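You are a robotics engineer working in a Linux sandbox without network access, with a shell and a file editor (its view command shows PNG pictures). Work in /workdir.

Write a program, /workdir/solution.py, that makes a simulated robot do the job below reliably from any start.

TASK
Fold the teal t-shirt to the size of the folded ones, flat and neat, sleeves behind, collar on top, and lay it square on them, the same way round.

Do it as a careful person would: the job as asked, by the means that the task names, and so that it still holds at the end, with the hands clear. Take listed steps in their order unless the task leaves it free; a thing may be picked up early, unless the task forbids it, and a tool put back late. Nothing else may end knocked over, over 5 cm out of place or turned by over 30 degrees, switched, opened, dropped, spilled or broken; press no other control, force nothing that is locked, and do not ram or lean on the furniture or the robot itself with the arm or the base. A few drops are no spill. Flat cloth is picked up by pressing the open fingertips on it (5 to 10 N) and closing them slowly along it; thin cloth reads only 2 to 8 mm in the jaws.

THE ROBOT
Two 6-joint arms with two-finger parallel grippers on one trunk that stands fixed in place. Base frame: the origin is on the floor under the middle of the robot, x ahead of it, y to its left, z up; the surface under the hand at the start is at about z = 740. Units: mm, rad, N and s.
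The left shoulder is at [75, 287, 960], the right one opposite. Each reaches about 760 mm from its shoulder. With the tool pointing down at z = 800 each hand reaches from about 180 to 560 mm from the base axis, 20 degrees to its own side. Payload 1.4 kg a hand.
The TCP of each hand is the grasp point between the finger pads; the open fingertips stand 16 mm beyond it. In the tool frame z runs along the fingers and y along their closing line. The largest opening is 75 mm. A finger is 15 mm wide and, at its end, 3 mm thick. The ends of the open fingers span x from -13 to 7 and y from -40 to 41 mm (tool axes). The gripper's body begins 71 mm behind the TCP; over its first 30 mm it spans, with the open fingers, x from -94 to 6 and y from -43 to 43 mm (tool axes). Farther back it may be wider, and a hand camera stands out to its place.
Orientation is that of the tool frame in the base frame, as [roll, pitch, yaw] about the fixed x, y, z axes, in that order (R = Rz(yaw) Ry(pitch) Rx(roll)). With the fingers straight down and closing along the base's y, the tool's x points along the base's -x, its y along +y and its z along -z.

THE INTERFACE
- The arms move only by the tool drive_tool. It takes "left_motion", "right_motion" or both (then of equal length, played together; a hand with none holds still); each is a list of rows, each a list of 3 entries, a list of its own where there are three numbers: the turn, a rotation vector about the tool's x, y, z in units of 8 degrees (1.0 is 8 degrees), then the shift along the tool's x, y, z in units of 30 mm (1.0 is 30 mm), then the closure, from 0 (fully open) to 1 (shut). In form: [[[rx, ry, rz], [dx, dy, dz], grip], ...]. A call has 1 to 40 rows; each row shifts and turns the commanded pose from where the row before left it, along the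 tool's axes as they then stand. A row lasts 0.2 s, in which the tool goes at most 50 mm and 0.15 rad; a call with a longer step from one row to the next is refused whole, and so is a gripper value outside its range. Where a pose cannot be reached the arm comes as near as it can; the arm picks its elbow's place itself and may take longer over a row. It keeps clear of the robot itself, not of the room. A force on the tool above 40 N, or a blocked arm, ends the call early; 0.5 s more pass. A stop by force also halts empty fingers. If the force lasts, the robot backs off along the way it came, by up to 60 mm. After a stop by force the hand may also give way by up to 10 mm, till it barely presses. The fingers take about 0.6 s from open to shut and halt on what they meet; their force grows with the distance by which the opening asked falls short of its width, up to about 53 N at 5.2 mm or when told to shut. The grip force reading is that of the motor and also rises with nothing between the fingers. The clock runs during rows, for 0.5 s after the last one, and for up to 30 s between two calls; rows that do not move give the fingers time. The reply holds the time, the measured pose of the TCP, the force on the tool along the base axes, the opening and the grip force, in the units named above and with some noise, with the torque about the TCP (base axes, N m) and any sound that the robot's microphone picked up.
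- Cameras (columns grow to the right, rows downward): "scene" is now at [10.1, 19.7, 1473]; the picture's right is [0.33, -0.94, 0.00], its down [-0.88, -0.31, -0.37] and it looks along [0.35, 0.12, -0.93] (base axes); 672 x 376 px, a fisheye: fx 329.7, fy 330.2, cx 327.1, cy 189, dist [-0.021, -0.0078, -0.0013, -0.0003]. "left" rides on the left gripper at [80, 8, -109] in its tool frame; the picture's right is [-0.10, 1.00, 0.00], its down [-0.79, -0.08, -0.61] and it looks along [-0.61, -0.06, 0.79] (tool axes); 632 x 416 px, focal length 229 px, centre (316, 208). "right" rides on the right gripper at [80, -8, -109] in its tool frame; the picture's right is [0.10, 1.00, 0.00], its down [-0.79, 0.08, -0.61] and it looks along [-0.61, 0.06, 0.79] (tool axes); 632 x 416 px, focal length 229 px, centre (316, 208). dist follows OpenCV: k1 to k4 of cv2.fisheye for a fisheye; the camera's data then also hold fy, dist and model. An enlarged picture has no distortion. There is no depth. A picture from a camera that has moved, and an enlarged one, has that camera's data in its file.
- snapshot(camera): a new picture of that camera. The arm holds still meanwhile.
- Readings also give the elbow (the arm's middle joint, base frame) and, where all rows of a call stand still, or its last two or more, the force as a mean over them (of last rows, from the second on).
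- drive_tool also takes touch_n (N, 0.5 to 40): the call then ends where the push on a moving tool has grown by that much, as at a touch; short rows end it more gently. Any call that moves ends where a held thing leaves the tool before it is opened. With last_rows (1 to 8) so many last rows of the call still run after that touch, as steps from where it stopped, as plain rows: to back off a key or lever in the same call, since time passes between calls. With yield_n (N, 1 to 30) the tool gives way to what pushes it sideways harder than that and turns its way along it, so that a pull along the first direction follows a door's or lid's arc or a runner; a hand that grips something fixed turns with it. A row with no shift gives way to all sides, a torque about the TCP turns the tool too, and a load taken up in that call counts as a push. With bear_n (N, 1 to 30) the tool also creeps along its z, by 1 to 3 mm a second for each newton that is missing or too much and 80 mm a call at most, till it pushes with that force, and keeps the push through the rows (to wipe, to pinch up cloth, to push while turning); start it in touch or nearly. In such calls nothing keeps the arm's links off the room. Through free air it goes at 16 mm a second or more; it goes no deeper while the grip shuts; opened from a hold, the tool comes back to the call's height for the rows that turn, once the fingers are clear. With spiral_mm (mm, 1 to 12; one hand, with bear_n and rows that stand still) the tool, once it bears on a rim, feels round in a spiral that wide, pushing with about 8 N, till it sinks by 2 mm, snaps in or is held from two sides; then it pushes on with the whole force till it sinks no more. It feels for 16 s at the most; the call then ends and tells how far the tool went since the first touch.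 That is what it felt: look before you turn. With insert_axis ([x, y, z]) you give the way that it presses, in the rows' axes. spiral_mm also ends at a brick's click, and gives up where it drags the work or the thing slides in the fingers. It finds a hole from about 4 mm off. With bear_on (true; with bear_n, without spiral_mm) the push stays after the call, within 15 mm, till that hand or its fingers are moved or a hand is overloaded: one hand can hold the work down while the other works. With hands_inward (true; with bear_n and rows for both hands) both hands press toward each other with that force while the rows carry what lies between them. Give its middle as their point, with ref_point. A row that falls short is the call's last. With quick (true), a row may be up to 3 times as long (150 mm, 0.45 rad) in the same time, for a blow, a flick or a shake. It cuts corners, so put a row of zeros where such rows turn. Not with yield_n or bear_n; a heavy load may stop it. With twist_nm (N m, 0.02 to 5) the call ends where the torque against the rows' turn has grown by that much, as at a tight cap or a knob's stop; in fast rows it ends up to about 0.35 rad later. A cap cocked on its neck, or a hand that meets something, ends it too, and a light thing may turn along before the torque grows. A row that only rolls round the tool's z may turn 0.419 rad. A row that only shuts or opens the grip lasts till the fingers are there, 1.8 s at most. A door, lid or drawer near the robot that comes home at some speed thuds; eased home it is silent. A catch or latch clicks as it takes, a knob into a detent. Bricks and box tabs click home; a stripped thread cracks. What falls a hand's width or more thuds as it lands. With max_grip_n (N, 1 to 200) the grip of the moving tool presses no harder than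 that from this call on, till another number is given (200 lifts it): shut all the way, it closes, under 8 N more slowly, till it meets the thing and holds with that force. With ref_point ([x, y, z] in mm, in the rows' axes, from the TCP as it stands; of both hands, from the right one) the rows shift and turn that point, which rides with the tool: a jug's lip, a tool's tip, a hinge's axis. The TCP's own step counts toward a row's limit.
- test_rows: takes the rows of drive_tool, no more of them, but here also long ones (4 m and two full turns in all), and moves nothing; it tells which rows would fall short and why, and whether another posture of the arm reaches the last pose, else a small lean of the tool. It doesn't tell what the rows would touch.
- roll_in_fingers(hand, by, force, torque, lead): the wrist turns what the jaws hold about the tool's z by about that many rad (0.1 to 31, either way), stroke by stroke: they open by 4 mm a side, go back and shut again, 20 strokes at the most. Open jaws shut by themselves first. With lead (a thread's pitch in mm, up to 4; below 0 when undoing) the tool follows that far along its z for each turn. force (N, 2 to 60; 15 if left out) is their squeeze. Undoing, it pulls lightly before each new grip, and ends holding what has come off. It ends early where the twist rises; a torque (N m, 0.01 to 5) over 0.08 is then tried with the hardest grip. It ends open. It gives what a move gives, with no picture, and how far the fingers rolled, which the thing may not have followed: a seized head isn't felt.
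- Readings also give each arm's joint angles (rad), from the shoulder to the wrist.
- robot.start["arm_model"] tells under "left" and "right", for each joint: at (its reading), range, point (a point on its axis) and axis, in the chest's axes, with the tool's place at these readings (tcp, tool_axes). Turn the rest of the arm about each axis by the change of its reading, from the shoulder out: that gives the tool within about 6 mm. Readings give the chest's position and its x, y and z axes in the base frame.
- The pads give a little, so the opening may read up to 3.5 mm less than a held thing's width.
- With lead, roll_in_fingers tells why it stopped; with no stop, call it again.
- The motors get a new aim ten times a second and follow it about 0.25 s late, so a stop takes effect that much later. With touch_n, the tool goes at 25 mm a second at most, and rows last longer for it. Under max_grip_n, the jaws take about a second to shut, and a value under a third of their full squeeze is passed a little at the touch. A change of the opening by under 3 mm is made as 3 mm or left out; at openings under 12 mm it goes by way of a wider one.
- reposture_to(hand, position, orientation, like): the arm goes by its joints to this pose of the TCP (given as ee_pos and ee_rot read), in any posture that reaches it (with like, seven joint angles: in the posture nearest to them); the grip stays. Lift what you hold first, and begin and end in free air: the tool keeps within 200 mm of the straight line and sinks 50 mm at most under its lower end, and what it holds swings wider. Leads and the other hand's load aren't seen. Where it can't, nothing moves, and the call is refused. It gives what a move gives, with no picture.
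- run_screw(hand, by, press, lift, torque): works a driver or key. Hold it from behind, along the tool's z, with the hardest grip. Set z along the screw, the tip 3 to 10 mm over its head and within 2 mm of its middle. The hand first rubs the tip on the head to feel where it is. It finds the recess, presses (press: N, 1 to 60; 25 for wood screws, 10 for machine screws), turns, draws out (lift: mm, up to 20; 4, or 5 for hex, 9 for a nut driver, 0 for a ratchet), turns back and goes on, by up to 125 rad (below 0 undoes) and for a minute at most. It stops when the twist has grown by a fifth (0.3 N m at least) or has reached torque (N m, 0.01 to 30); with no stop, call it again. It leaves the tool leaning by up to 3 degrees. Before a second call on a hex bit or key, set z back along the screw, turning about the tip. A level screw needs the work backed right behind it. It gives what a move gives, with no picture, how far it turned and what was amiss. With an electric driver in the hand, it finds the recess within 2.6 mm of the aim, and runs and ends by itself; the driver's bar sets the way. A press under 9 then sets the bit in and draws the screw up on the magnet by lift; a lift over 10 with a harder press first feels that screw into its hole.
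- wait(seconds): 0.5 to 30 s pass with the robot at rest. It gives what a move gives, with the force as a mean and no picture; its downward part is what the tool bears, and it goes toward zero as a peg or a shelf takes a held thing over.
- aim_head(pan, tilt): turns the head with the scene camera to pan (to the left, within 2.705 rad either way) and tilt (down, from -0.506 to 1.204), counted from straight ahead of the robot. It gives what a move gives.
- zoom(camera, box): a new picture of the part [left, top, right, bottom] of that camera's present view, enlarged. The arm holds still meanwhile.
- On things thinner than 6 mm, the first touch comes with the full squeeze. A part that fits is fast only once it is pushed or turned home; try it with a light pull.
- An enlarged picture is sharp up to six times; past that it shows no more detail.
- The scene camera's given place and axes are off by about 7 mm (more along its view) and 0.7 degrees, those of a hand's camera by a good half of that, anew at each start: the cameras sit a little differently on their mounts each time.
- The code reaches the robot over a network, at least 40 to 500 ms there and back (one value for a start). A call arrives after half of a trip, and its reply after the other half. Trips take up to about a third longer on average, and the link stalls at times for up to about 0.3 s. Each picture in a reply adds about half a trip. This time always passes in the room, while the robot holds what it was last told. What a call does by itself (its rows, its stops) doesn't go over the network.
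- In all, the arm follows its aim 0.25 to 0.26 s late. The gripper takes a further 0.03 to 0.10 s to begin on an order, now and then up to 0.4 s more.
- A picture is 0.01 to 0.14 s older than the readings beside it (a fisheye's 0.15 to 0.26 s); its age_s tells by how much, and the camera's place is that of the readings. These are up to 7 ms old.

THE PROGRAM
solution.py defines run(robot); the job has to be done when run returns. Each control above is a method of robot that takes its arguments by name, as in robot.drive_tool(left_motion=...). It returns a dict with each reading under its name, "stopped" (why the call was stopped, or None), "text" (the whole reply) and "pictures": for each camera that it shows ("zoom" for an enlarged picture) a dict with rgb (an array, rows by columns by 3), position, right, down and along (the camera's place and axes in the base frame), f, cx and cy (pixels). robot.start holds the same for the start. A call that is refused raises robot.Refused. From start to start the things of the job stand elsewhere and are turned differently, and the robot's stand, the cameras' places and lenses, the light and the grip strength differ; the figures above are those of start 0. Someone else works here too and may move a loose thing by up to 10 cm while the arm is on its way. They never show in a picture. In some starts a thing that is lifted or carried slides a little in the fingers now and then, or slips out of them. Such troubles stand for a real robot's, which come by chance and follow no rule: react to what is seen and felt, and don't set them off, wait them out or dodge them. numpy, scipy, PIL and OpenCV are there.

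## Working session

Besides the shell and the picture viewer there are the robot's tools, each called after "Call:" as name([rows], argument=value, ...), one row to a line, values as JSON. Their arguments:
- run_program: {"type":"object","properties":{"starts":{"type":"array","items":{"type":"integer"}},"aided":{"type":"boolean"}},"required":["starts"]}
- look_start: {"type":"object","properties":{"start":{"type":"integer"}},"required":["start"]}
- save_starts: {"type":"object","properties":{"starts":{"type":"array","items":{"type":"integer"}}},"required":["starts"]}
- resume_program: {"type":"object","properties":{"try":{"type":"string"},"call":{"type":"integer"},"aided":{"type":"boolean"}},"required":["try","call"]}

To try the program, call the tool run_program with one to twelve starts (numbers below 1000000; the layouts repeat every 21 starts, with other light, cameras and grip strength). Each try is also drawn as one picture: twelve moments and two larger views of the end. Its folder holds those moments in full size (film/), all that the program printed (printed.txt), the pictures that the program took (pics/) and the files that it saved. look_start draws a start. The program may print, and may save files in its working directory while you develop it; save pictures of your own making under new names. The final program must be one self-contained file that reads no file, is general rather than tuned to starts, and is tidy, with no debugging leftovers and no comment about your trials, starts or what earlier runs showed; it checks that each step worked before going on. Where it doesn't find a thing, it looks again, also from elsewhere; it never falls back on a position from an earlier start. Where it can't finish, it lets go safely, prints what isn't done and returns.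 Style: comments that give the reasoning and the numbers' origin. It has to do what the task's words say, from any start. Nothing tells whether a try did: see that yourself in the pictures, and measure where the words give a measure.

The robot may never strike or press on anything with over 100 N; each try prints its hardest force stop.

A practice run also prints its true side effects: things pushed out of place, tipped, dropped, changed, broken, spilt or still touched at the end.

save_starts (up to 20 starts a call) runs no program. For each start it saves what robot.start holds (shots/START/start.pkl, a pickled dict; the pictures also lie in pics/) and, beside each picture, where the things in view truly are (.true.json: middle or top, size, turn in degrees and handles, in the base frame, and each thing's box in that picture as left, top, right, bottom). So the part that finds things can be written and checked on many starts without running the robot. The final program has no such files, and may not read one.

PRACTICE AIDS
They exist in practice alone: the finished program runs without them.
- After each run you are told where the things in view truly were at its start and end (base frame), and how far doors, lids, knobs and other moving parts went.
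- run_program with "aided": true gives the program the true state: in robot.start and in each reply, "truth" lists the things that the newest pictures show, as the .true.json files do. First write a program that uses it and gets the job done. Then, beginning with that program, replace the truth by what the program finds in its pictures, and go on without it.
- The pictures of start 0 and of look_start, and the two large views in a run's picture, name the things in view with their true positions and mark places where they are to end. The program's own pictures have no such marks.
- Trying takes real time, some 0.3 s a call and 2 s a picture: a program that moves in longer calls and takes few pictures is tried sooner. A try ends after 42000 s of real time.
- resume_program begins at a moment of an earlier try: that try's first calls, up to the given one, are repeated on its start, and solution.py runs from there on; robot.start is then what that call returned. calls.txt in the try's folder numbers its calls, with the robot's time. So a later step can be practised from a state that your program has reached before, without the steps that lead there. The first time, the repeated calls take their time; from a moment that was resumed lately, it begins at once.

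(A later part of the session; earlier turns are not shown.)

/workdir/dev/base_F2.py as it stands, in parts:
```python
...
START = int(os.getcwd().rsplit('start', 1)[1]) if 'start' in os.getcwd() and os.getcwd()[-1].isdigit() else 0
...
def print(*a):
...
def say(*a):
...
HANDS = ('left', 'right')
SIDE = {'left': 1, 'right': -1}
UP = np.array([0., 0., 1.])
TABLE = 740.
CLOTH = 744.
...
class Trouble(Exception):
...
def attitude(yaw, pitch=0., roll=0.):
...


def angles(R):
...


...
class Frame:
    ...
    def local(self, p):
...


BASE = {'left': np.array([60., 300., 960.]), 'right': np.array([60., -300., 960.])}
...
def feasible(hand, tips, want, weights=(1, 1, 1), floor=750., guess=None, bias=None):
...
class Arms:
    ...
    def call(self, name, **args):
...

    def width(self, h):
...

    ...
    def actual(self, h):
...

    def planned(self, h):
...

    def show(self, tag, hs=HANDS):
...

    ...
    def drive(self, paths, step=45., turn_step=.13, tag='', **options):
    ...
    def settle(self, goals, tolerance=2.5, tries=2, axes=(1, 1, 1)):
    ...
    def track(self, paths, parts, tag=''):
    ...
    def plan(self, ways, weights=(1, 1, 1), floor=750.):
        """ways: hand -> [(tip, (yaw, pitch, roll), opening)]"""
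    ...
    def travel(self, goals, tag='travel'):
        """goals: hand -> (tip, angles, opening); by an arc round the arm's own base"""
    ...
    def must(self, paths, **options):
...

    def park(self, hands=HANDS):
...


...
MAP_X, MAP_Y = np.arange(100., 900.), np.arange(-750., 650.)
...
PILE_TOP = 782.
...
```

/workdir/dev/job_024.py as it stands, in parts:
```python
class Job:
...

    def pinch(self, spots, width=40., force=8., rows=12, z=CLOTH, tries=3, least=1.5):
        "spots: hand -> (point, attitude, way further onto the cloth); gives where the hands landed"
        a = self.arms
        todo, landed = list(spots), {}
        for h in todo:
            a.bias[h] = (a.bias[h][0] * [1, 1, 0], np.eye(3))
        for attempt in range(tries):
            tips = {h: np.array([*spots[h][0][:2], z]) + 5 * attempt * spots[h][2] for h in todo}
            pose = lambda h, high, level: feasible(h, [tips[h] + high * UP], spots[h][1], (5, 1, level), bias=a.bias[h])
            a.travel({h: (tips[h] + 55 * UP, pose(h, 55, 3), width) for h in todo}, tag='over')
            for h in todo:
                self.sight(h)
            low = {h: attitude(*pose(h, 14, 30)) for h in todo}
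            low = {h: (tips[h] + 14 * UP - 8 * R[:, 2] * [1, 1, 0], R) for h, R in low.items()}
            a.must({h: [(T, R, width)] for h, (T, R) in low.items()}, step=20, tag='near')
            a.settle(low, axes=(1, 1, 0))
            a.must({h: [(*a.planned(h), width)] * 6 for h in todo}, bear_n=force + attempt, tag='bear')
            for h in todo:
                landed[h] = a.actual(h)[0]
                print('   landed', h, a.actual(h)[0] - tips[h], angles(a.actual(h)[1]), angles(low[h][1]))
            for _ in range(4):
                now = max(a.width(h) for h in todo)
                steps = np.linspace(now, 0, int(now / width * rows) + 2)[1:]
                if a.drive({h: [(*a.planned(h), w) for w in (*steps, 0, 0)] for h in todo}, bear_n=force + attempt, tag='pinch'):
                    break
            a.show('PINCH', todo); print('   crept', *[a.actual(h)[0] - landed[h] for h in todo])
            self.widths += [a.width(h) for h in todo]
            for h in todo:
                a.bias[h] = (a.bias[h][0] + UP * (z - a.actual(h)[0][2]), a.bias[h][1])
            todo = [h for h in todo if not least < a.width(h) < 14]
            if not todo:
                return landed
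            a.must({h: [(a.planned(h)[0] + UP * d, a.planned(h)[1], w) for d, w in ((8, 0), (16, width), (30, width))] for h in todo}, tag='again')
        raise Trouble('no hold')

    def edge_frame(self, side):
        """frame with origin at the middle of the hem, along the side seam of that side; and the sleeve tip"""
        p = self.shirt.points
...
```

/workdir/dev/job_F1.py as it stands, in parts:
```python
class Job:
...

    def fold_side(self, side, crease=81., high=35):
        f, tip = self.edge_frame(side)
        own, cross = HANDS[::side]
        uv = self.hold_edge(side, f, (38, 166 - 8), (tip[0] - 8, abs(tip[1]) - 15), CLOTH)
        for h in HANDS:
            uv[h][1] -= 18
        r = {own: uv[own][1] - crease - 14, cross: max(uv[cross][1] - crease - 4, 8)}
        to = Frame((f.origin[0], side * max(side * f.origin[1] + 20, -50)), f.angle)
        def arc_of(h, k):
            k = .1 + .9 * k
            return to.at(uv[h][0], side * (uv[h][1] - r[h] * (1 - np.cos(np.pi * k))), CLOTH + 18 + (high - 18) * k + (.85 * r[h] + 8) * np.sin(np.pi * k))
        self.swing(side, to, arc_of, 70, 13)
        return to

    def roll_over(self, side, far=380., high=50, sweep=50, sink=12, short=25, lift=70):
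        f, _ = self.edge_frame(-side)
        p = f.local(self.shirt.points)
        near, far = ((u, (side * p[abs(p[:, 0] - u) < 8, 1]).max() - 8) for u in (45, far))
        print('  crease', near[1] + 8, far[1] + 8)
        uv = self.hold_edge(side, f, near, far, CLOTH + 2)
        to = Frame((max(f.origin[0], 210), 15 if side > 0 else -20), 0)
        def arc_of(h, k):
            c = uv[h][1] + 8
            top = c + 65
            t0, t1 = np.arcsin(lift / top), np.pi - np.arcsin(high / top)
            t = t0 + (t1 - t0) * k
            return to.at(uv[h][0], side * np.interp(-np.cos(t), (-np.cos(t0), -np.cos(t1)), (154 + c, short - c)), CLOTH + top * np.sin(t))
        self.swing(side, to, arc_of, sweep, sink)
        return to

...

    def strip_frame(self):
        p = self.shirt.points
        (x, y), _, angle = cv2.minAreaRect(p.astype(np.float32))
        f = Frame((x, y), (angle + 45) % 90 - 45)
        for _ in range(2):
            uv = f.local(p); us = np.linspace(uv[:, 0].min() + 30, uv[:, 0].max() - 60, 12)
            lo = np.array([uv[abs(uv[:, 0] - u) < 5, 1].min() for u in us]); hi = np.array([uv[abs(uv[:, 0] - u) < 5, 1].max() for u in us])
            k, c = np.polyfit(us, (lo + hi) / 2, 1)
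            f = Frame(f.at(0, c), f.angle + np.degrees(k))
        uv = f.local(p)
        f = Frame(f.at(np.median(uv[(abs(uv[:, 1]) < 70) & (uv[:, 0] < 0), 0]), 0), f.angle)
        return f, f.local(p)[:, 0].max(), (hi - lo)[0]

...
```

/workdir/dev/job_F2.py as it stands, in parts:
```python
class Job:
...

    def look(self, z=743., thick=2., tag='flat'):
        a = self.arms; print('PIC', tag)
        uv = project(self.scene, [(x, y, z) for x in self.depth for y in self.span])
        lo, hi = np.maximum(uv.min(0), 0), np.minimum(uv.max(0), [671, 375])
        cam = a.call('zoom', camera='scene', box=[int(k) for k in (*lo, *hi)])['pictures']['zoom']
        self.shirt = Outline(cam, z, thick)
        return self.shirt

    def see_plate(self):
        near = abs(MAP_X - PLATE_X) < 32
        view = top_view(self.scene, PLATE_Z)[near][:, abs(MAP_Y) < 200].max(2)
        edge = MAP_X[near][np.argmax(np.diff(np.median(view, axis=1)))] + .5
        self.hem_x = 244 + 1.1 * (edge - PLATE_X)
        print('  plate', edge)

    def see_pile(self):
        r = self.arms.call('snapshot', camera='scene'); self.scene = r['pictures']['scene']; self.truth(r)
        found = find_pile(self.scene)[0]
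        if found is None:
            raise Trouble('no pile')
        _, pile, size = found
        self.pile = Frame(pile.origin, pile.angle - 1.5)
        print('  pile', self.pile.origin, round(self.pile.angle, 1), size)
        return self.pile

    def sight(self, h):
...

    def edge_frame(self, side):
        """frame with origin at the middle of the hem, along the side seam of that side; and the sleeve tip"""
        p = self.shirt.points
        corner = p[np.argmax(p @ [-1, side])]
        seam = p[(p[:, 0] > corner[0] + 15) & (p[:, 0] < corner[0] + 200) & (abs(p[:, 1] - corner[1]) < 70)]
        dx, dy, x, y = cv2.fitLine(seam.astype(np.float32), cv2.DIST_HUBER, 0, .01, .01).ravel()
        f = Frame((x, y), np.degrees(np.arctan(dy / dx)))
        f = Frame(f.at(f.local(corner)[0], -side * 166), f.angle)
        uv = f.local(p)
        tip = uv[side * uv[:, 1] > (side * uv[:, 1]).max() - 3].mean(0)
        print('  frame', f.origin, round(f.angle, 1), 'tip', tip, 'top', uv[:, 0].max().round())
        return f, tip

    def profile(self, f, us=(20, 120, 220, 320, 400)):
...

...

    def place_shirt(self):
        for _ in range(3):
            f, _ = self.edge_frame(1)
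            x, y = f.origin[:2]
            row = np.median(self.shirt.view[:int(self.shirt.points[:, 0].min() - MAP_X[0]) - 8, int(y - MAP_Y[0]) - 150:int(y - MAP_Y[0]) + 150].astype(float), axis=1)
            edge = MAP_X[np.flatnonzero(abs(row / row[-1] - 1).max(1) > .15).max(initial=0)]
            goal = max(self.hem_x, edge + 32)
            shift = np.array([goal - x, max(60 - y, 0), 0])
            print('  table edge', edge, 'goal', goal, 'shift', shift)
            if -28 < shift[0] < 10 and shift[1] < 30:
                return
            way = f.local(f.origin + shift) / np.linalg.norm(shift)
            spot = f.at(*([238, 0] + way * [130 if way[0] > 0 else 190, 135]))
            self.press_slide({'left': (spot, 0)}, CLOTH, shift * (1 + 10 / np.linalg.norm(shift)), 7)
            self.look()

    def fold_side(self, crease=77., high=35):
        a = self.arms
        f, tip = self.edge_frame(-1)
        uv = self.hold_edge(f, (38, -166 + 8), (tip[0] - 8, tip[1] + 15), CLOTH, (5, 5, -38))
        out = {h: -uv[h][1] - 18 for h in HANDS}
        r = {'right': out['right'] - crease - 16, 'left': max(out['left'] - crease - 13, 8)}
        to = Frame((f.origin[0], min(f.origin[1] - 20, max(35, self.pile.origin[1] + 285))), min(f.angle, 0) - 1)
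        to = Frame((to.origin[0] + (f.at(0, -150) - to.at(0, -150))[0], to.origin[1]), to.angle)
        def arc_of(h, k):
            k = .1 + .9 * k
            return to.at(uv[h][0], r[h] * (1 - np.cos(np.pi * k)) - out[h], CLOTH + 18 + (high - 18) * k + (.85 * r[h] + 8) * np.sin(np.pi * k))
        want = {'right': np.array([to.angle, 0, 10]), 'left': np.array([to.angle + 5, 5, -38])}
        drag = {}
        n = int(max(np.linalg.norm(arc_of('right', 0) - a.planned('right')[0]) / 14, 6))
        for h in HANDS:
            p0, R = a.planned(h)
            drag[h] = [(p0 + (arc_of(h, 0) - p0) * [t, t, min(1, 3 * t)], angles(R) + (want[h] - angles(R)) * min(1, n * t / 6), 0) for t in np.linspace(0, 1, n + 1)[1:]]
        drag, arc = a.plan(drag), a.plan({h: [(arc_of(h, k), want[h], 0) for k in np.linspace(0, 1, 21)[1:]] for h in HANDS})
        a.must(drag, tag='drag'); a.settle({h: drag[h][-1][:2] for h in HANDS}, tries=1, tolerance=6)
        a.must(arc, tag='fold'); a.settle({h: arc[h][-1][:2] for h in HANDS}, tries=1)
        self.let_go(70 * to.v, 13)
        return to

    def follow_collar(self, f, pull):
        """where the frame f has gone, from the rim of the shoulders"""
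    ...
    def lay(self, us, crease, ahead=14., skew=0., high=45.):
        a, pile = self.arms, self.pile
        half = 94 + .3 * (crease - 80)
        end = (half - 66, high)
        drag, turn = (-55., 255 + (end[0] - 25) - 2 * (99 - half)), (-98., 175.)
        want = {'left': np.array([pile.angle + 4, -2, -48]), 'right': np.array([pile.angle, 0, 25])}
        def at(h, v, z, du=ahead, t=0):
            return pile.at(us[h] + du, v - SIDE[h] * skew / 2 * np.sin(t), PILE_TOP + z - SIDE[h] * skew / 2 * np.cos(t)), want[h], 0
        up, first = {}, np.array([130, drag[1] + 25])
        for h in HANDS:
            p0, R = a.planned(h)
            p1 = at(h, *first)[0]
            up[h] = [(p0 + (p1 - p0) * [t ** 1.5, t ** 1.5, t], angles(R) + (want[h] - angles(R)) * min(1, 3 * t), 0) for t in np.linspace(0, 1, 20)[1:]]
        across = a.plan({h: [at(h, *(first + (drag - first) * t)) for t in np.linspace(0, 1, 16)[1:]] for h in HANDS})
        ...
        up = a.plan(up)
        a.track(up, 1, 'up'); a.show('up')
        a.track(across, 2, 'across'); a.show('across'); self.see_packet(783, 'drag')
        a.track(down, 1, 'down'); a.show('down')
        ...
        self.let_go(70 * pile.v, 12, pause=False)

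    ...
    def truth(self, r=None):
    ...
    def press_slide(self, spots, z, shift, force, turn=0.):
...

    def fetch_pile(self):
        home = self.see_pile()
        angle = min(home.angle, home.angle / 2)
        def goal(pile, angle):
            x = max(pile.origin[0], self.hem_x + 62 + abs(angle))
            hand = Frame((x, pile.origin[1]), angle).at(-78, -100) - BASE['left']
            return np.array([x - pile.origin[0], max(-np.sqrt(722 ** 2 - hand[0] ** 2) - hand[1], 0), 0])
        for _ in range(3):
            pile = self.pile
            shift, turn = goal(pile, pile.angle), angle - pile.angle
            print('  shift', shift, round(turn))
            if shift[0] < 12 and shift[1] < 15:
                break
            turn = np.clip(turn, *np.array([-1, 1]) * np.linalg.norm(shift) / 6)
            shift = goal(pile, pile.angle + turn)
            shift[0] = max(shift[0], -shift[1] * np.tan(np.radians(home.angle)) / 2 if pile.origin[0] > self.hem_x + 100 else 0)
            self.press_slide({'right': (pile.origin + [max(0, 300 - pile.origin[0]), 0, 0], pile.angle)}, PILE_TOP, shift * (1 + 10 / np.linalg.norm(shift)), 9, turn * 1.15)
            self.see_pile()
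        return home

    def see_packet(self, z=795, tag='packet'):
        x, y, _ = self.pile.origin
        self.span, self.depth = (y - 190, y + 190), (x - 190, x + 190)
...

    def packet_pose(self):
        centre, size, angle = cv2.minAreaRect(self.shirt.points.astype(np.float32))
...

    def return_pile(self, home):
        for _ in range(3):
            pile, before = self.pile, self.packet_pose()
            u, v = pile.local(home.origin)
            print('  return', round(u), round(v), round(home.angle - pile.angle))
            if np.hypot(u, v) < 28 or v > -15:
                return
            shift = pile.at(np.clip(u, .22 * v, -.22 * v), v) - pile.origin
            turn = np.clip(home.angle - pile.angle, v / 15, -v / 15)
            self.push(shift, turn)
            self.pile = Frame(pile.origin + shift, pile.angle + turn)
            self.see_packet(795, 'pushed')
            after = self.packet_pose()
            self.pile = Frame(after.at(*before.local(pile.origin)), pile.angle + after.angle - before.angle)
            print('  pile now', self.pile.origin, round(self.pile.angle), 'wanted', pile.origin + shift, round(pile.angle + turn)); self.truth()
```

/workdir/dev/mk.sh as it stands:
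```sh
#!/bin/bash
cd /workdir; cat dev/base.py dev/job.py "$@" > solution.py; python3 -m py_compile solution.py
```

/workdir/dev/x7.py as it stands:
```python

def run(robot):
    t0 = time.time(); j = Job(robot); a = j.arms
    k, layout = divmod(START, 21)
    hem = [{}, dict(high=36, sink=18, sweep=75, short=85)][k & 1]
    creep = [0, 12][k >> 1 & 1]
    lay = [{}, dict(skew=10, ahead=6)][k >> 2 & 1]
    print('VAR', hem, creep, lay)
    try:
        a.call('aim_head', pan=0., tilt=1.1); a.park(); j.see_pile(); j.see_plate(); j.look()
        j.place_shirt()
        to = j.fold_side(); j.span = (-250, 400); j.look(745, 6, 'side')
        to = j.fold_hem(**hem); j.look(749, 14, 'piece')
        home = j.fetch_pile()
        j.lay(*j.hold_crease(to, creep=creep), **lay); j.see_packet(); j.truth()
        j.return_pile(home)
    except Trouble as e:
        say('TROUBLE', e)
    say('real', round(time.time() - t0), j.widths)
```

```bash
cd /workdir; python3 - <<'E'
import re
f2=open('dev/job_F2.py').read()
def meth(src,name):
    m=re.search(r'\n    def '+name+r'\(.*?(?=\n    def |\Z)',src,re.S); return m.group(0).rstrip('\n')+'\n'
f1=open('dev/job_F1.py').read()
head=f2[:f2.index('\n    def look')]
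out=head+''.join(meth(f2,n) for n in ('look','see_plate','see_pile','sight'))
out=out.replace('self.hem_x = 244 +','self.hem_x = 208 +')
out+='''
    def pinch(self, spots, width=40., force=8., rows=12, z=CLOTH, tries=3, least=1.5):
        "spots: hand -> (point, attitude, way further onto the cloth); gives where the hands landed"
        a = self.arms
        todo, landed = list(spots), {}
        for h in todo:
            a.bias[h] = (a.bias[h][0] * [1, 1, 0], np.eye(3))
        for attempt in range(tries):
            tips = {h: np.array([*spots[h][0][:2], z]) + 5 * attempt * spots[h][2] for h in todo}
            pose = lambda h, high, level: feasible(h, [tips[h] + high * UP], spots[h][1], (5, 1, level), bias=a.bias[h])
            a.travel({h: (tips[h] + 55 * UP, pose(h, 55, 3), width) for h in todo}, tag='over')
            for h in todo:
                self.sight(h)
            low = {h: attitude(*pose(h, 14, 30)) for h in todo}
            low = {h: (tips[h] + 14 * UP - 8 * R[:, 2] * [1, 1, 0], R) for h, R in low.items()}
            a.must({h: [(T, R, width)] for h, (T, R) in low.items()}, step=20, tag='near')
            a.settle(low, axes=(1, 1, 0))
            a.must({h: [(*a.planned(h), width)] * 6 for h in todo}, bear_n=force + attempt, tag='bear')
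            for h in todo:
                landed[h] = a.actual(h)[0]
                print('   landed', h, a.actual(h)[0] - tips[h], angles(a.actual(h)[1]), angles(low[h][1]))
            steps = {h: np.linspace(width, 0, rows + 2)[1:] for h in todo}
            for _ in range(4):
                if a.drive({h: [(*a.planned(h), w) for w in (*steps[h], 0, 0)] for h in todo}, bear_n=force + attempt, tag='pinch'):
                    break
                # The stop takes the push off the cloth: build it up again before the jaws go on.
                steps = {h: [a.width(h) * (a.width(h) > 9)] * 5 + list(np.arange(a.width(h) - 4, 9, -4)) for h in todo}
            a.show('PINCH', todo); print('   crept', *[a.actual(h)[0] - landed[h] for h in todo])
            self.widths += [a.width(h) for h in todo]
            for h in todo:
                a.bias[h] = (a.bias[h][0] + UP * (z - a.actual(h)[0][2]), a.bias[h][1])
            todo = [h for h in todo if not least < a.width(h) < 14]
            if not todo:
                return landed
            a.must({h: [(a.planned(h)[0] + UP * d, a.planned(h)[1], w) for d, w in ((8, 0), (16, width), (30, width))] for h in todo}, tag='again')
        raise Trouble('no hold')
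'''
out+=''.join(meth(f2,n) for n in ('edge_frame','profile'))
out+='''
    def place_shirt(self):
        for _ in range(3):
            f, _ = self.edge_frame(1)
            x, y = f.origin[:2]
            row = np.median(self.shirt.view[:int(self.shirt.points[:, 0].min() - MAP_X[0]) - 8, int(y - MAP_Y[0]) - 150:int(y - MAP_Y[0]) + 150].astype(float), axis=1)
            edge = MAP_X[np.flatnonzero(abs(row / row[-1] - 1).max(1) > .15).max(initial=0)]
            self.hem_x = max(self.hem_x, edge + 12)
            print('  table edge', edge, 'goal', self.hem_x, 'now', round(x))
            if x < self.hem_x + 25:
                return
            self.press_slide({'left' if y > 0 else 'right': (f.at(60, 0), 0)}, CLOTH, np.array([self.hem_x - x - 8, 0, 0]), 7)
            self.look()

    def hold_edge(self, side, f, near, far, z):
        a = self.arms
        own, cross = HANDS[::side]
        spot = lambda u, v: (f.at(u, side * v), (f.angle, 0, 0), -side * f.v)
        landed = self.pinch({cross: spot(*near)}, z=z)
        tip, R = a.planned(cross)
        a.must(a.plan({cross: [(tip + 14 * UP * t, angles(R) + ((f.angle - 5 * side, 5, side * 38) - angles(R)) * t, 0) for t in (.25, .5, .75, 1)]}), tag='lean')
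        landed.update(self.pinch({own: spot(*far)}, z=z))
        return {h: f.local(landed[h]) * [1, side] for h in HANDS}

    def swing(self, side, to, arc_of, sweep, sink):
        """drags the held points to the start of arc_of, carries them along it and lets go with a sweep"""
        a = self.arms
        own, cross = HANDS[::side]
        want = {own: np.array([to.angle, 0, -side * 10]), cross: np.array([to.angle - side * 5, 5, side * 38])}
        drag = {}
        n = int(max(np.linalg.norm(arc_of(own, 0) - a.planned(own)[0]) / 14, 6))
        for h in HANDS:
            p0, R = a.planned(h)
            drag[h] = [(p0 + (arc_of(h, 0) - p0) * [t, t, min(1, 3 * t)], angles(R) + (want[h] - angles(R)) * min(1, n * t / 6), 0) for t in np.linspace(0, 1, n + 1)[1:]]
        drag, arc = a.plan(drag), a.plan({h: [(arc_of(h, k), want[h], 0) for k in np.linspace(0, 1, 21)[1:]] for h in HANDS})
        a.must(drag, tag='drag'); a.settle({h: drag[h][-1][:2] for h in HANDS}, tries=1, tolerance=6); a.show('drag')
        a.must(arc, tag='fold'); a.settle({h: arc[h][-1][:2] for h in HANDS}, tries=1); a.show('fold')
        away = {}
        for h in HANDS:
            tip, R = a.planned(h)
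            way = -side * sweep * to.v
            away[h] = [(tip + (way - UP * sink) * t, angles(R), 30) for t in (0, *np.linspace(.1, 1, 7))]
            away[h] += [(tip + way + UP * 45 * t, angles(R), 30) for t in (.5, 1)]
        away = a.plan(away)
        for i, k in ((0, 1), (1, 8), (8, 10)):
            a.drive({h: away[h][i:k] for h in HANDS}, tag='away')
        a.park()
'''
out+=meth(f1,'fold_side').replace('uv[cross][1] - crease - 4','uv[cross][1] - crease - 4').replace('crease=81.','crease=82.')
out+=meth(f1,'roll_over').replace('max(f.origin[0], 210)','self.hem_x')
out+=meth(f1,'strip_frame')
out+=''.join(meth(f2,n) for n in ('truth','press_slide'))
out+='''
    def fetch_pile(self):
        home = self.see_pile()
        edge = self.shirt.points[:, 1].min()
        angle = np.clip(home.angle, -4, 6)
        def goal(pile, angle):
            x = max(pile.origin[0], self.pile_x)
            hand = Frame((x, pile.origin[1]), angle).at(126, 65) - BASE['left']
            y = max(pile.origin[1] - np.sqrt(710 ** 2 - hand[0] ** 2) - hand[1], -330)
            return np.array([x, min(max(y, pile.origin[1]), edge - 112), 0]) - pile.origin
        for _ in range(3):
            pile = self.pile
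            shift, turn = goal(pile, pile.angle), angle - pile.angle
            print('  shift', shift, round(turn))
            if shift[0] < 12 and abs(shift[1]) < 15:
                break
            turn = np.clip(turn, *np.array([-1, 1]) * np.linalg.norm(shift) / 5)
            shift = goal(pile, pile.angle + turn)
            self.press_slide({'right': (pile.origin + [max(0, 300 - pile.origin[0]), 0, 0], pile.angle)}, PILE_TOP, shift * (1 + 10 / max(10, np.linalg.norm(shift))), 9, turn * 1.15)
            self.see_pile()
        return home
'''
out=out.replace("        print('  plate', edge)","        self.pile_x = self.hem_x + 140\n        print('  plate', edge)")
out+=meth(f2,'see_packet')
out+='''
    def lay(self, gains=(30,), top_len=238., spread=4., width=50., tilts=(30, 10), end=(-88., 24.)):
        a, pile = self.arms, self.pile
        f, length, wide = self.strip_frame()
        waist = length - top_len
        p = f.local(self.shirt.points); row = p[abs(p[:, 0] - waist) < 8, 1]
        edge = {'left': row.max(), 'right': row.min()}
        inset, lean = {'left': 21, 'right': 27}, {'left': 34, 'right': -15}
        print('  strip', f.origin, round(f.angle, 1), self.profile(f), 'sun', f.local(self.shirt.sun))
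        landed = self.pinch({h: (f.at(waist, edge[h] - SIDE[h] * inset[h]), (f.angle - 90, lean[h], 0), -SIDE[h] * f.v) for h in HANDS}, z=CLOTH + 3, width=width, rows=14, least=2.7)
        p0 = {h: a.planned(h)[0] for h in HANDS}; half = np.linalg.norm(p0['left'] - p0['right']) / 2
        apart = np.linalg.norm(landed['left'] - landed['right']) / 2 + spread
        mid = (p0['left'] + p0['right']) / 2
        offset = f.local((landed['left'] + landed['right']) / 2)[1] - (edge['left'] + edge['right']) / 2
        print('  apart', round(2 * apart), 'offset', round(offset))
        def paths(steps):
            return a.plan({h: [(Frame(c, angle).at(0, SIDE[h] * gap, c[2]), (angle - 90, lean[h] + SIDE[h] * gain, tilt), 0) for c, angle, gap, gain, tilt in steps] for h in HANDS}, weights=(1, 1, .1))
        hang = top_len - width / 2 + 15
        top = PILE_TOP + hang
        gain = gains[0]
        up = [(mid + UP * (top - mid[2]) * t, f.angle, np.interp(t, (0, .3), (half, apart)), np.interp(t, (.15, .6), (0, gain)), tilts[0] * t) for t in np.linspace(0, 1, 18)[1:]]
        a.track(paths(up), 1, 'up'); a.show('up')
        above, angle = up[-1][:2]
        e_far, e_near = np.zeros(2), np.zeros(2)
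        for attempt, new in enumerate(gains):
            def at(t):
                u, z = (np.interp(t, (0, .14, .27, .52, .78, 1), k) for k in ((126, 120, 100, 40, -30, end[0]), (hang, 190, 160, 118, 68, end[1])))
                return pile.at(*([u, offset] - e_far - (e_near - e_far) * (126 - u) / (126 - end[0])), PILE_TOP + z)
            far = at(0)
            n = 4 + int(np.linalg.norm(far - above) / 14)
            a.track(paths([(above + (far - above) * t, angle + (pile.angle - angle) * t, apart, gain + (new - gain) * t, tilts[0]) for t in np.linspace(0, 1, n + 1)[1:]]), 1 + (n > 10), 'carry'); a.show('far')
            gain = new
            down = paths([(at(t), pile.angle, apart, gain, np.interp(t, (.3, .9), tilts)) for t in np.linspace(0, 1, 24)[1:]])
            a.track(down, 2, 'down'); a.settle({h: down[h][-1][:2] for h in HANDS}, tries=1, tolerance=5); a.show('laid')
            print('  GAIN', gain); m = self.see_packet(795, 'laid')
            if attempt == len(gains) - 1:
                break
            e_far, e_near = e_far + [m['top'] - 122, m['far'].mean()], e_near + [0, m['near'].mean()]
            above, angle = far, pile.angle
            a.track({h: down[h][::-1] + [(down[h][0][0] + 12 * UP, *down[h][0][1:])] for h in HANDS}, 2, 'back')
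        a.drive({h: [(*a.planned(h), w) for w in (10, 20, 28)] for h in HANDS}, tag='open')
        away = {}
        for h in HANDS:
            tip, R = a.planned(h)
            away[h] = [(tip + t * (SIDE[h] * 40 * pile.v + 30 * UP), angles(R), 28) for t in (.25, .5, .75, 1)]
            away[h].append((away[h][-1][0] + 50 * UP, angles(R), 28))
        a.drive(a.plan(away, weights=(1, 1, .1)), tag='off')
        a.park()

    def push(self, side, shift, turn):
        """side: whether it is pushed on its left side, else on its far end"""
        a, h, pile = self.arms, 'right', self.pile
        distance = np.linalg.norm(shift)
        way = shift / distance
        def pose(s):
            f = Frame(pile.origin + way * s, pile.angle + turn * np.clip(s / distance, 0, 1))
            if side:
                return f.origin + way * (95 + 9) / (way @ f.v) + TABLE * UP, (f.angle + 90, -10, 0), 75
            return f.origin + way * (115 + 7) / (way @ f.u) + TABLE * UP, (f.angle, -20, 0), 60
        a.bias[h] = (a.bias[h][0] * [1, 1, 0], np.eye(3))
        start, want, opening = pose(-45)
        a.travel({h: (start + 90 * UP, want, opening)})
        low = a.plan({h: [(start + 18 * UP, want, opening)]}, (10, 1, 3))
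        a.must(low, step=20, tag='beside'); a.settle({h: low[h][0][:2]}, tolerance=5, tries=1, axes=(1, 1, 0))
        a.must({h: [(*a.planned(h), opening)] * 7}, bear_n=3, tag='table'); a.show('table', [h])
        a.bias[h] = (a.bias[h][0] + UP * (TABLE - a.actual(h)[0][2]), a.bias[h][1])
        path = a.plan({h: [pose(s) for s in np.linspace(-45, distance + 15, 2 + int(distance / 9) + 6)[1:]]}, (10, 1, 3))
        a.drive(path, bear_n=3, tag='push'); a.show('pushed', [h]); print('   goal', pose(distance)[0])
        back = a.planned(h)[0] - 35 * way
        a.must(a.plan({h: [(back + z * UP, pose(distance)[1], opening) for z in (12, 90)]}), step=25, tag='off')
        a.park([h])
'''
out+=meth(f2,'packet_pose')
out+='''
    def return_pile(self, home):
        for _ in range(4):
            pile, before = self.pile, self.packet_pose()
            u, v = pile.local(home.origin)
            print('  return', round(u), round(v), round(home.angle - pile.angle))
            side = v < u
            if np.hypot(u, v) < 28 or min(u, v) > -15:
                return
            shift = (pile.at(np.clip(u, .22 * v, -.22 * v), v) if side else pile.at(u, np.clip(v, .22 * u, -.22 * u))) - pile.origin
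            turn = np.clip(home.angle - pile.angle, *np.array([1, -1]) * min(u, v) / 15)
            self.push(side, shift, turn)
            self.pile = Frame(pile.origin + shift, pile.angle + turn)
            self.see_packet(795, 'pushed')
            after = self.packet_pose()
            self.pile = Frame(after.at(*before.local(pile.origin)), pile.angle + after.angle - before.angle)
            print('  pile now', self.pile.origin, round(self.pile.angle), 'wanted', pile.origin + shift, round(pile.angle + turn)); self.truth()
'''
open('dev/job.py','w').write(out)
open('dev/x10.py','w').write('''

def run(robot):
    t0 = time.time(); j = Job(robot); a = j.arms
    k, layout = divmod(START, 21)
    gains = [(15, 30), (25, 38), (35, 35), (38,)][k % 4]
    print('VAR', gains)
    try:
        a.call('aim_head', pan=0., tilt=1.1); a.park(); j.see_pile(); j.see_plate(); j.look()
        j.place_shirt()
        side = -1 if j.edge_frame(1)[0].origin[1] > 13 else 1
        to = j.fold_side(side); j.look(745, 6, 'side'); print(j.profile(to)); j.span = (-330, 330)
        to = j.roll_over(side); j.look(747, 10, 'strip'); print('roll', side, j.profile(to))
        home = j.fetch_pile()
        j.lay(gains); j.see_packet(); j.truth()
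        j.return_pile(home)
    except Trouble as e:
        say('TROUBLE', e)
    say('real', round(time.time() - t0), j.widths)
''')
E
sh dev/mk.sh dev/x10.py; for d in 022_start39 022_start29 022_start56; do python3 dev/mock.py runs/$d 2>&1 | tail -3; done; grep -E "nosolve|shift|far|laid|return" /tmp/mock/900_start29/log.txt | cut -c1-200
```

```text
real 3 [6.0, 6.0, 6.0, 6.0, 6.0, 6.0]
calls 94 clock 182.00000000000003 /tmp/mock/900_start39/log.txt
real 3 [6.0, 6.0, 6.0, 6.0, 6.0, 6.0]
calls 117 clock 233.60000000000014 /tmp/mock/900_start29/log.txt
real 2 [6.0, 6.0, 6.0, 6.0, 6.0, 6.0]
calls 86 clock 168.4 /tmp/mock/900_start56/log.txt
  shift [ 0.  54.1  0. ] -13
  shift [ 0.  55.2  0. ] -12
  shift [0. 0. 0.] 8
[71 t=142] far | l 536,-168,1010 a-91,59,34 e-0,0,0 r0,0,-0 F-1,0,0 w6.0 | r 532,-311,1010 a-91,-40,30 e-0,0,-0 r-0,0,0 F1,0,-1 w6.0
[73 t=148] laid | l 322,-162,806 a-92,59,10 e0,0,0 r0,-0,-0 F-1,0,0 w6.0 | r 318,-306,806 a-91,-40,10 e0,-0,0 r-0,-0,0 F1,0,-1 w6.0
PIC laid
  laid top 133.0 bottom -43.0 far [-118.   96.] mid [-118.   90.] near [-108.   86.] sun []
[77 t=155] far | l 525,-156,1010 a-92,72,30 e-0,-0,0 r0,-0,-0 F-1,0,0 w6.0 | r 522,-300,1010 a-92,-53,31 e-0,0,-0 r-0,-0,0 F1,0,-1 w6.0
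[79 t=161] laid | l 322,-151,806 a-92,72,10 e0,0,0 r0,-0,-0 F-1,0,0 w6.0 | r 319,-295,806 a-91,-53,10 e0,-0,0 r-0,-0,0 F1,0,-1 w6.0
PIC laid
  laid top 122.0 bottom -86.0 far [-110.  118.] mid [-110.  112.] near [-100.   99.] sun []
  packet top 122.0 bottom -97.0 far [-110.  119.] mid [-110.  112.] near [-94. 100.] sun [[5. 2.]]
  return 82 -90 20
  pushed top 113.0 bottom -106.0 far [-90. 139.] mid [-91. 132.] near [-81. 120.] sun [[-5. 19.]]
  return 71 -26 14
  pushed top 124.0 bottom -103.0 far [-94. 130.] mid [-94. 125.] near [-78. 125.] sun [[ 1. 19.]]
  return 71 -16 17
  pushed top 120.0 bottom -81.0 far [-95. 135.] mid [-95. 128.] near [-73. 114.] sun [[12. 16.]]
  return 59 -16 14
  pushed top 114.0 bottom -94.0 far [-91. 133.] mid [-93. 130.] near [-76. 122.] sun [[ 1. 19.]]
```

```bash
cd /workdir; tail -22 solution.py | head -8
```

```text
            after = self.packet_pose()
            self.pile = Frame(after.at(*before.local(pile.origin)), pile.angle + after.angle - before.angle)
            print('  pile now', self.pile.origin, round(self.pile.angle), 'wanted', pile.origin + shift, round(pile.angle + turn)); self.truth()


def run(robot):
    t0 = time.time(); j = Job(robot); a = j.arms
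    k, layout = divmod(START, 21)
```

Call:
run_program(starts=[504,511,517,526,534,544,548,550,561,578,583,585], aided=true)

```text
start 504: the program ran to its end; ended at 218 s after 93 calls; force stops 0; side effects: none; picture: runs/032_start504/film.png
truly, at the start (base frame, mm): teal t-shirt middle [421.0, 0.0, 742.0], its own corners (two of the hem, then the upper outer ends) [[199.0, -178.0, 742.0], [181.0, 154.0, 742.0], [523.0, 258.0, 743.0], [549.0, -246.0, 743.0]], the middle of its top edge [624.0, 11.0, 742.0], 100% lying open; folded white t-shirt middle [336.0, -409.0, 771.0], turned -73.0 degrees; folded yellow t-shirt middle [346.0, -398.0, 750.0], turned -75.0 degrees
truly, at the end (base frame, mm): teal t-shirt middle [331.0, -389.0, 787.0], its own corners (two of the hem, then the upper outer ends) [[401.0, -302.0, 743.0], [405.0, -438.0, 789.0], [406.0, -360.0, 787.0], [410.0, -328.0, 785.0]], the middle of its top edge [447.0, -361.0, 783.0], 30% lying open; folded white t-shirt middle [356.0, -426.0, 771.0], turned -74.0 degrees; folded yellow t-shirt middle [365.0, -415.0, 750.0], turned -76.0 degrees
real 2049 [3.8, 2.7, 3.4, 3.0, 4.2, 6.1]

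start 511: the program ran to its end; ended at 264 s after 101 calls; force stops 0; side effects: none; picture: runs/032_start511/film.png
truly, at the start (base frame, mm): teal t-shirt middle [527.0, 133.0, 742.0], its own corners (two of the hem, then the upper outer ends) [[305.0, -46.0, 742.0], [287.0, 287.0, 742.0], [628.0, 391.0, 743.0], [655.0, -113.0, 743.0]], the middle of its top edge [730.0, 143.0, 742.0], 100% lying open; folded white t-shirt middle [458.0, -290.0, 771.0], turned -103.0 degrees; folded yellow t-shirt middle [468.0, -291.0, 750.0], turned -105.0 degrees
truly, at the end (base frame, mm): teal t-shirt middle [439.0, -270.0, 796.0], its own corners (two of the hem, then the upper outer ends) [[556.0, -227.0, 784.0], [497.0, -323.0, 799.0], [491.0, -246.0, 795.0], [517.0, -278.0, 801.0]], the middle of its top edge [548.0, -268.0, 783.0], 28% lying open; folded white t-shirt middle [444.0, -290.0, 771.0], turned -101.0 degrees; folded yellow t-shirt middle [454.0, -291.0, 750.0], turned -103.0 degrees
real 2446 [4.2, 3.8, 3.2, 3.0, 6.2, 6.1]

start 517: the program ran to its end; ended at 234 s after 98 calls; force stops 0; side effects: none; picture: runs/032_start517/film.png
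truly, at the start (base frame, mm): teal t-shirt middle [421.0, 100.0, 742.0], its own corners (two of the hem, then the upper outer ends) [[199.0, -78.0, 742.0], [181.0, 254.0, 742.0], [523.0, 358.0, 743.0], [549.0, -146.0, 743.0]], the middle of its top edge [624.0, 111.0, 742.0], 100% lying open; folded white t-shirt middle [276.0, -231.0, 771.0], turned -88.0 degrees; folded yellow t-shirt middle [286.0, -227.0, 750.0], turned -91.0 degrees
truly, at the end (base frame, mm): teal t-shirt middle [266.0, -219.0, 795.0], its own corners (two of the hem, then the upper outer ends) [[358.0, -153.0, 784.0], [323.0, -231.0, 783.0], [315.0, -194.0, 800.0], [338.0, -223.0, 803.0]], the middle of its top edge [383.0, -198.0, 775.0], 27% lying open; folded white t-shirt middle [274.0, -260.0, 771.0], turned -77.0 degrees; folded yellow t-shirt middle [282.0, -246.0, 750.0], turned -80.0 degrees
real 2184 [3.6, 2.4, 3.7, 3.4, 6.1, 7.0]

start 526: the program ran to its end; ended at 223 s after 99 calls; force stops 0; side effects: none; picture: runs/032_start526/film.png
truly, at the start (base frame, mm): teal t-shirt middle [421.0, 50.0, 742.0], its own corners (two of the hem, then the upper outer ends) [[199.0, -128.0, 742.0], [181.0, 204.0, 742.0], [523.0, 308.0, 743.0], [549.0, -196.0, 743.0]], the middle of its top edge [624.0, 61.0, 742.0], 100% lying open; folded white t-shirt middle [288.0, -291.0, 771.0], turned -93.0 degrees; folded yellow t-shirt middle [298.0, -290.0, 750.0], turned -95.0 degrees
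truly, at the end (base frame, mm): teal t-shirt middle [284.0, -279.0, 798.0], its own corners (two of the hem, then the upper outer ends) [[400.0, -238.0, 790.0], [339.0, -311.0, 802.0], [336.0, -272.0, 791.0], [357.0, -298.0, 806.0]], the middle of its top edge [392.0, -282.0, 783.0], 28% lying open; folded white t-shirt middle [279.0, -292.0, 771.0], turned -98.0 degrees; folded yellow t-shirt middle [287.0, -296.0, 750.0], turned -100.0 degrees
real 2138 [3.5, 3.2, 3.0, 4.2, 6.2, 5.5]

start 534: the program ran to its end; ended at 243 s after 99 calls; force stops 0; side effects: none; picture: runs/032_start534/film.png
truly, at the start (base frame, mm): teal t-shirt middle [521.0, 51.0, 742.0], its own corners (two of the hem, then the upper outer ends) [[299.0, -128.0, 742.0], [281.0, 205.0, 742.0], [623.0, 309.0, 743.0], [649.0, -195.0, 743.0]], the middle of its top edge [724.0, 61.0, 742.0], 100% lying open; folded white t-shirt middle [481.0, -329.0, 771.0], turned -103.0 degrees; folded yellow t-shirt middle [491.0, -330.0, 750.0], turned -106.0 degrees
truly, at the end (base frame, mm): teal t-shirt middle [460.0, -300.0, 794.0], its own corners (two of the hem, then the upper outer ends) [[521.0, -274.0, 791.0], [535.0, -362.0, 788.0], [512.0, -285.0, 791.0], [550.0, -334.0, 783.0]], the middle of its top edge [575.0, -342.0, 773.0], 29% lying open; folded white t-shirt middle [456.0, -324.0, 771.0], turned -100.0 degrees; folded yellow t-shirt middle [466.0, -327.0, 750.0], turned -103.0 degrees
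real 2317 [3.2, 2.5, 5.9, 3.4, 6.5, 6.3]

start 544: the program ran to its end; ended at 235 s after 95 calls; force stops 0; side effects: none; picture: runs/032_start544/film.png
truly, at the start (base frame, mm): teal t-shirt middle [416.0, -50.0, 742.0], its own corners (two of the hem, then the upper outer ends) [[199.0, -235.0, 742.0], [172.0, 97.0, 742.0], [510.0, 210.0, 743.0], [551.0, -293.0, 743.0]], the middle of its top edge [618.0, -34.0, 742.0], 100% lying open; folded white t-shirt middle [324.0, -491.0, 771.0], turned -79.0 degrees; folded yellow t-shirt middle [335.0, -479.0, 750.0], turned -82.0 degrees
truly, at the end (base frame, mm): teal t-shirt middle [338.0, -489.0, 796.0], its own corners (two of the hem, then the upper outer ends) [[440.0, -407.0, 780.0], [448.0, -533.0, 786.0], [378.0, -454.0, 802.0], [377.0, -471.0, 800.0]], the middle of its top edge [440.0, -478.0, 784.0], 27% lying open; folded white t-shirt middle [345.0, -508.0, 771.0], turned -76.0 degrees; folded yellow t-shirt middle [356.0, -492.0, 750.0], turned -80.0 degrees
real 2333 [3.1, 3.5, 5.3, 2.8, 5.5, 7.6]

start 548: the program ran to its end; ended at 248 s after 97 calls; force stops 0; side effects: none; picture: runs/032_start548/film.png
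truly, at the start (base frame, mm): teal t-shirt middle [421.0, 0.0, 742.0], its own corners (two of the hem, then the upper outer ends) [[199.0, -178.0, 742.0], [181.0, 154.0, 742.0], [523.0, 258.0, 743.0], [549.0, -246.0, 743.0]], the middle of its top edge [624.0, 11.0, 742.0], 100% lying open; folded white t-shirt middle [340.0, -376.0, 771.0], turned -108.0 degrees; folded yellow t-shirt middle [350.0, -374.0, 750.0], turned -111.0 degrees
truly, at the end (base frame, mm): teal t-shirt middle [334.0, -374.0, 794.0], its own corners (two of the hem, then the upper outer ends) [[388.0, -377.0, 785.0], [372.0, -481.0, 792.0], [407.0, -393.0, 792.0], [412.0, -393.0, 785.0]], the middle of its top edge [458.0, -389.0, 771.0], 32% lying open; folded white t-shirt middle [336.0, -378.0, 771.0], turned -97.0 degrees; folded yellow t-shirt middle [346.0, -381.0, 750.0], turned -100.0 degrees
real 2235 [2.7, 3.5, 3.1, 3.5, 5.5, 3.9]

start 550: the program ran to its end; ended at 214 s after 100 calls; force stops 0; side effects: none; picture: runs/032_start550/film.png
truly, at the start (base frame, mm): teal t-shirt middle [501.0, 118.0, 742.0], its own corners (two of the hem, then the upper outer ends) [[291.0, -75.0, 742.0], [252.0, 256.0, 742.0], [586.0, 382.0, 743.0], [644.0, -119.0, 743.0]], the middle of its top edge [702.0, 142.0, 742.0], 100% lying open; folded white t-shirt middle [415.0, -307.0, 771.0], turned -93.0 degrees; folded yellow t-shirt middle [425.0, -307.0, 750.0], turned -96.0 degrees
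truly, at the end (base frame, mm): teal t-shirt middle [396.0, -304.0, 799.0], its own corners (two of the hem, then the upper outer ends) [[490.0, -249.0, 788.0], [495.0, -346.0, 793.0], [434.0, -292.0, 789.0], [422.0, -363.0, 805.0]], the middle of its top edge [502.0, -298.0, 788.0], 24% lying open; folded white t-shirt middle [414.0, -316.0, 771.0], turned -91.0 degrees; folded yellow t-shirt middle [425.0, -314.0, 750.0], turned -94.0 degrees
real 2079 [3.1, 2.3, 2.9, 3.6, 5.2, 6.3]

start 561: the program ran to its end; ended at 230 s after 101 calls; force stops 0; side effects: none; picture: runs/032_start561/film.png
truly, at the start (base frame, mm): teal t-shirt middle [465.0, -51.0, 742.0], its own corners (two of the hem, then the upper outer ends) [[241.0, -227.0, 742.0], [227.0, 105.0, 742.0], [568.0, 206.0, 743.0], [591.0, -298.0, 743.0]], the middle of its top edge [668.0, -42.0, 742.0], 100% lying open; folded white t-shirt middle [362.0, -482.0, 771.0], turned -77.0 degrees; folded yellow t-shirt middle [373.0, -470.0, 750.0], turned -80.0 degrees
truly, at the end (base frame, mm): teal t-shirt middle [374.0, -490.0, 794.0], its own corners (two of the hem, then the upper outer ends) [[460.0, -389.0, 762.0], [461.0, -559.0, 786.0], [428.0, -489.0, 789.0], [460.0, -454.0, 783.0]], the middle of its top edge [488.0, -501.0, 780.0], 30% lying open; folded white t-shirt middle [371.0, -501.0, 771.0], turned -80.0 degrees; folded yellow t-shirt middle [383.0, -487.0, 750.0], turned -83.0 degrees
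real 2085 [3.3, 3.0, 3.3, 3.6, 4.5, 5.4]

start 578: the program ran to its end; ended at 227 s after 86 calls; force stops 0; side effects: none; picture: runs/032_start578/film.png
truly, at the start (base frame, mm): teal t-shirt middle [451.0, 48.0, 742.0], its own corners (two of the hem, then the upper outer ends) [[217.0, -115.0, 742.0], [222.0, 218.0, 742.0], [569.0, 299.0, 743.0], [562.0, -206.0, 743.0]], the middle of its top edge [654.0, 45.0, 742.0], 100% lying open; folded white t-shirt middle [337.0, -369.0, 771.0], turned -98.0 degrees; folded yellow t-shirt middle [347.0, -373.0, 750.0], turned -101.0 degrees
truly, at the end (base frame, mm): teal t-shirt middle [335.0, -379.0, 798.0], its own corners (two of the hem, then the upper outer ends) [[394.0, -362.0, 783.0], [386.0, -376.0, 784.0], [426.0, -348.0, 783.0], [381.0, -423.0, 807.0]], the middle of its top edge [456.0, -390.0, 778.0], 28% lying open; folded white t-shirt middle [340.0, -362.0, 771.0], turned -98.0 degrees; folded yellow t-shirt middle [349.0, -366.0, 750.0], turned -100.0 degrees
real 2071 [2.1, 3.4, 4.2, 3.6, 4.4, 5.7]

start 583: the program ran to its end; ended at 113 s after 49 calls; force stops 0; side effects: guest tee is still touched; picture: runs/032_start583/film.png
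truly, at the start (base frame, mm): teal t-shirt middle [471.0, 1.0, 742.0], its own corners (two of the hem, then the upper outer ends) [[249.0, -178.0, 742.0], [231.0, 155.0, 742.0], [573.0, 259.0, 743.0], [599.0, -246.0, 743.0]], the middle of its top edge [674.0, 11.0, 742.0], 100% lying open; folded white t-shirt middle [381.0, -400.0, 771.0], turned -85.0 degrees; folded yellow t-shirt middle [393.0, -392.0, 750.0], turned -87.0 degrees
truly, at the end (base frame, mm): teal t-shirt middle [459.0, 128.0, 752.0], its own corners (two of the hem, then the upper outer ends) [[235.0, -15.0, 742.0], [254.0, 279.0, 805.0], [547.0, 101.0, 755.0], [586.0, -92.0, 742.0]], the middle of its top edge [648.0, 165.0, 762.0], 79% lying open
TROUBLE a move was cut short drag
real 871 [1.8, 2.8, 2.4, 3.1]

start 585: the program ran to its end; ended at 225 s after 93 calls; force stops 0; side effects: none; picture: runs/032_start585/film.png
truly, at the start (base frame, mm): teal t-shirt middle [421.0, 0.0, 742.0], its own corners (two of the hem, then the upper outer ends) [[199.0, -178.0, 742.0], [181.0, 154.0, 742.0], [523.0, 258.0, 743.0], [549.0, -246.0, 743.0]], the middle of its top edge [624.0, 11.0, 742.0], 100% lying open; folded white t-shirt middle [287.0, -370.0, 771.0], turned -94.0 degrees; folded yellow t-shirt middle [297.0, -371.0, 750.0], turned -97.0 degrees
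truly, at the end (base frame, mm): teal t-shirt middle [292.0, -385.0, 797.0], its own corners (two of the hem, then the upper outer ends) [[375.0, -359.0, 790.0], [352.0, -448.0, 787.0], [356.0, -359.0, 809.0], [352.0, -402.0, 784.0]], the middle of its top edge [412.0, -392.0, 780.0], 29% lying open; folded white t-shirt middle [295.0, -379.0, 771.0], turned -94.0 degrees; folded yellow t-shirt middle [303.0, -381.0, 750.0], turned -96.0 degrees
real 1872 [3.0, 2.5, 2.2, 3.2, 6.0, 5.2]
```

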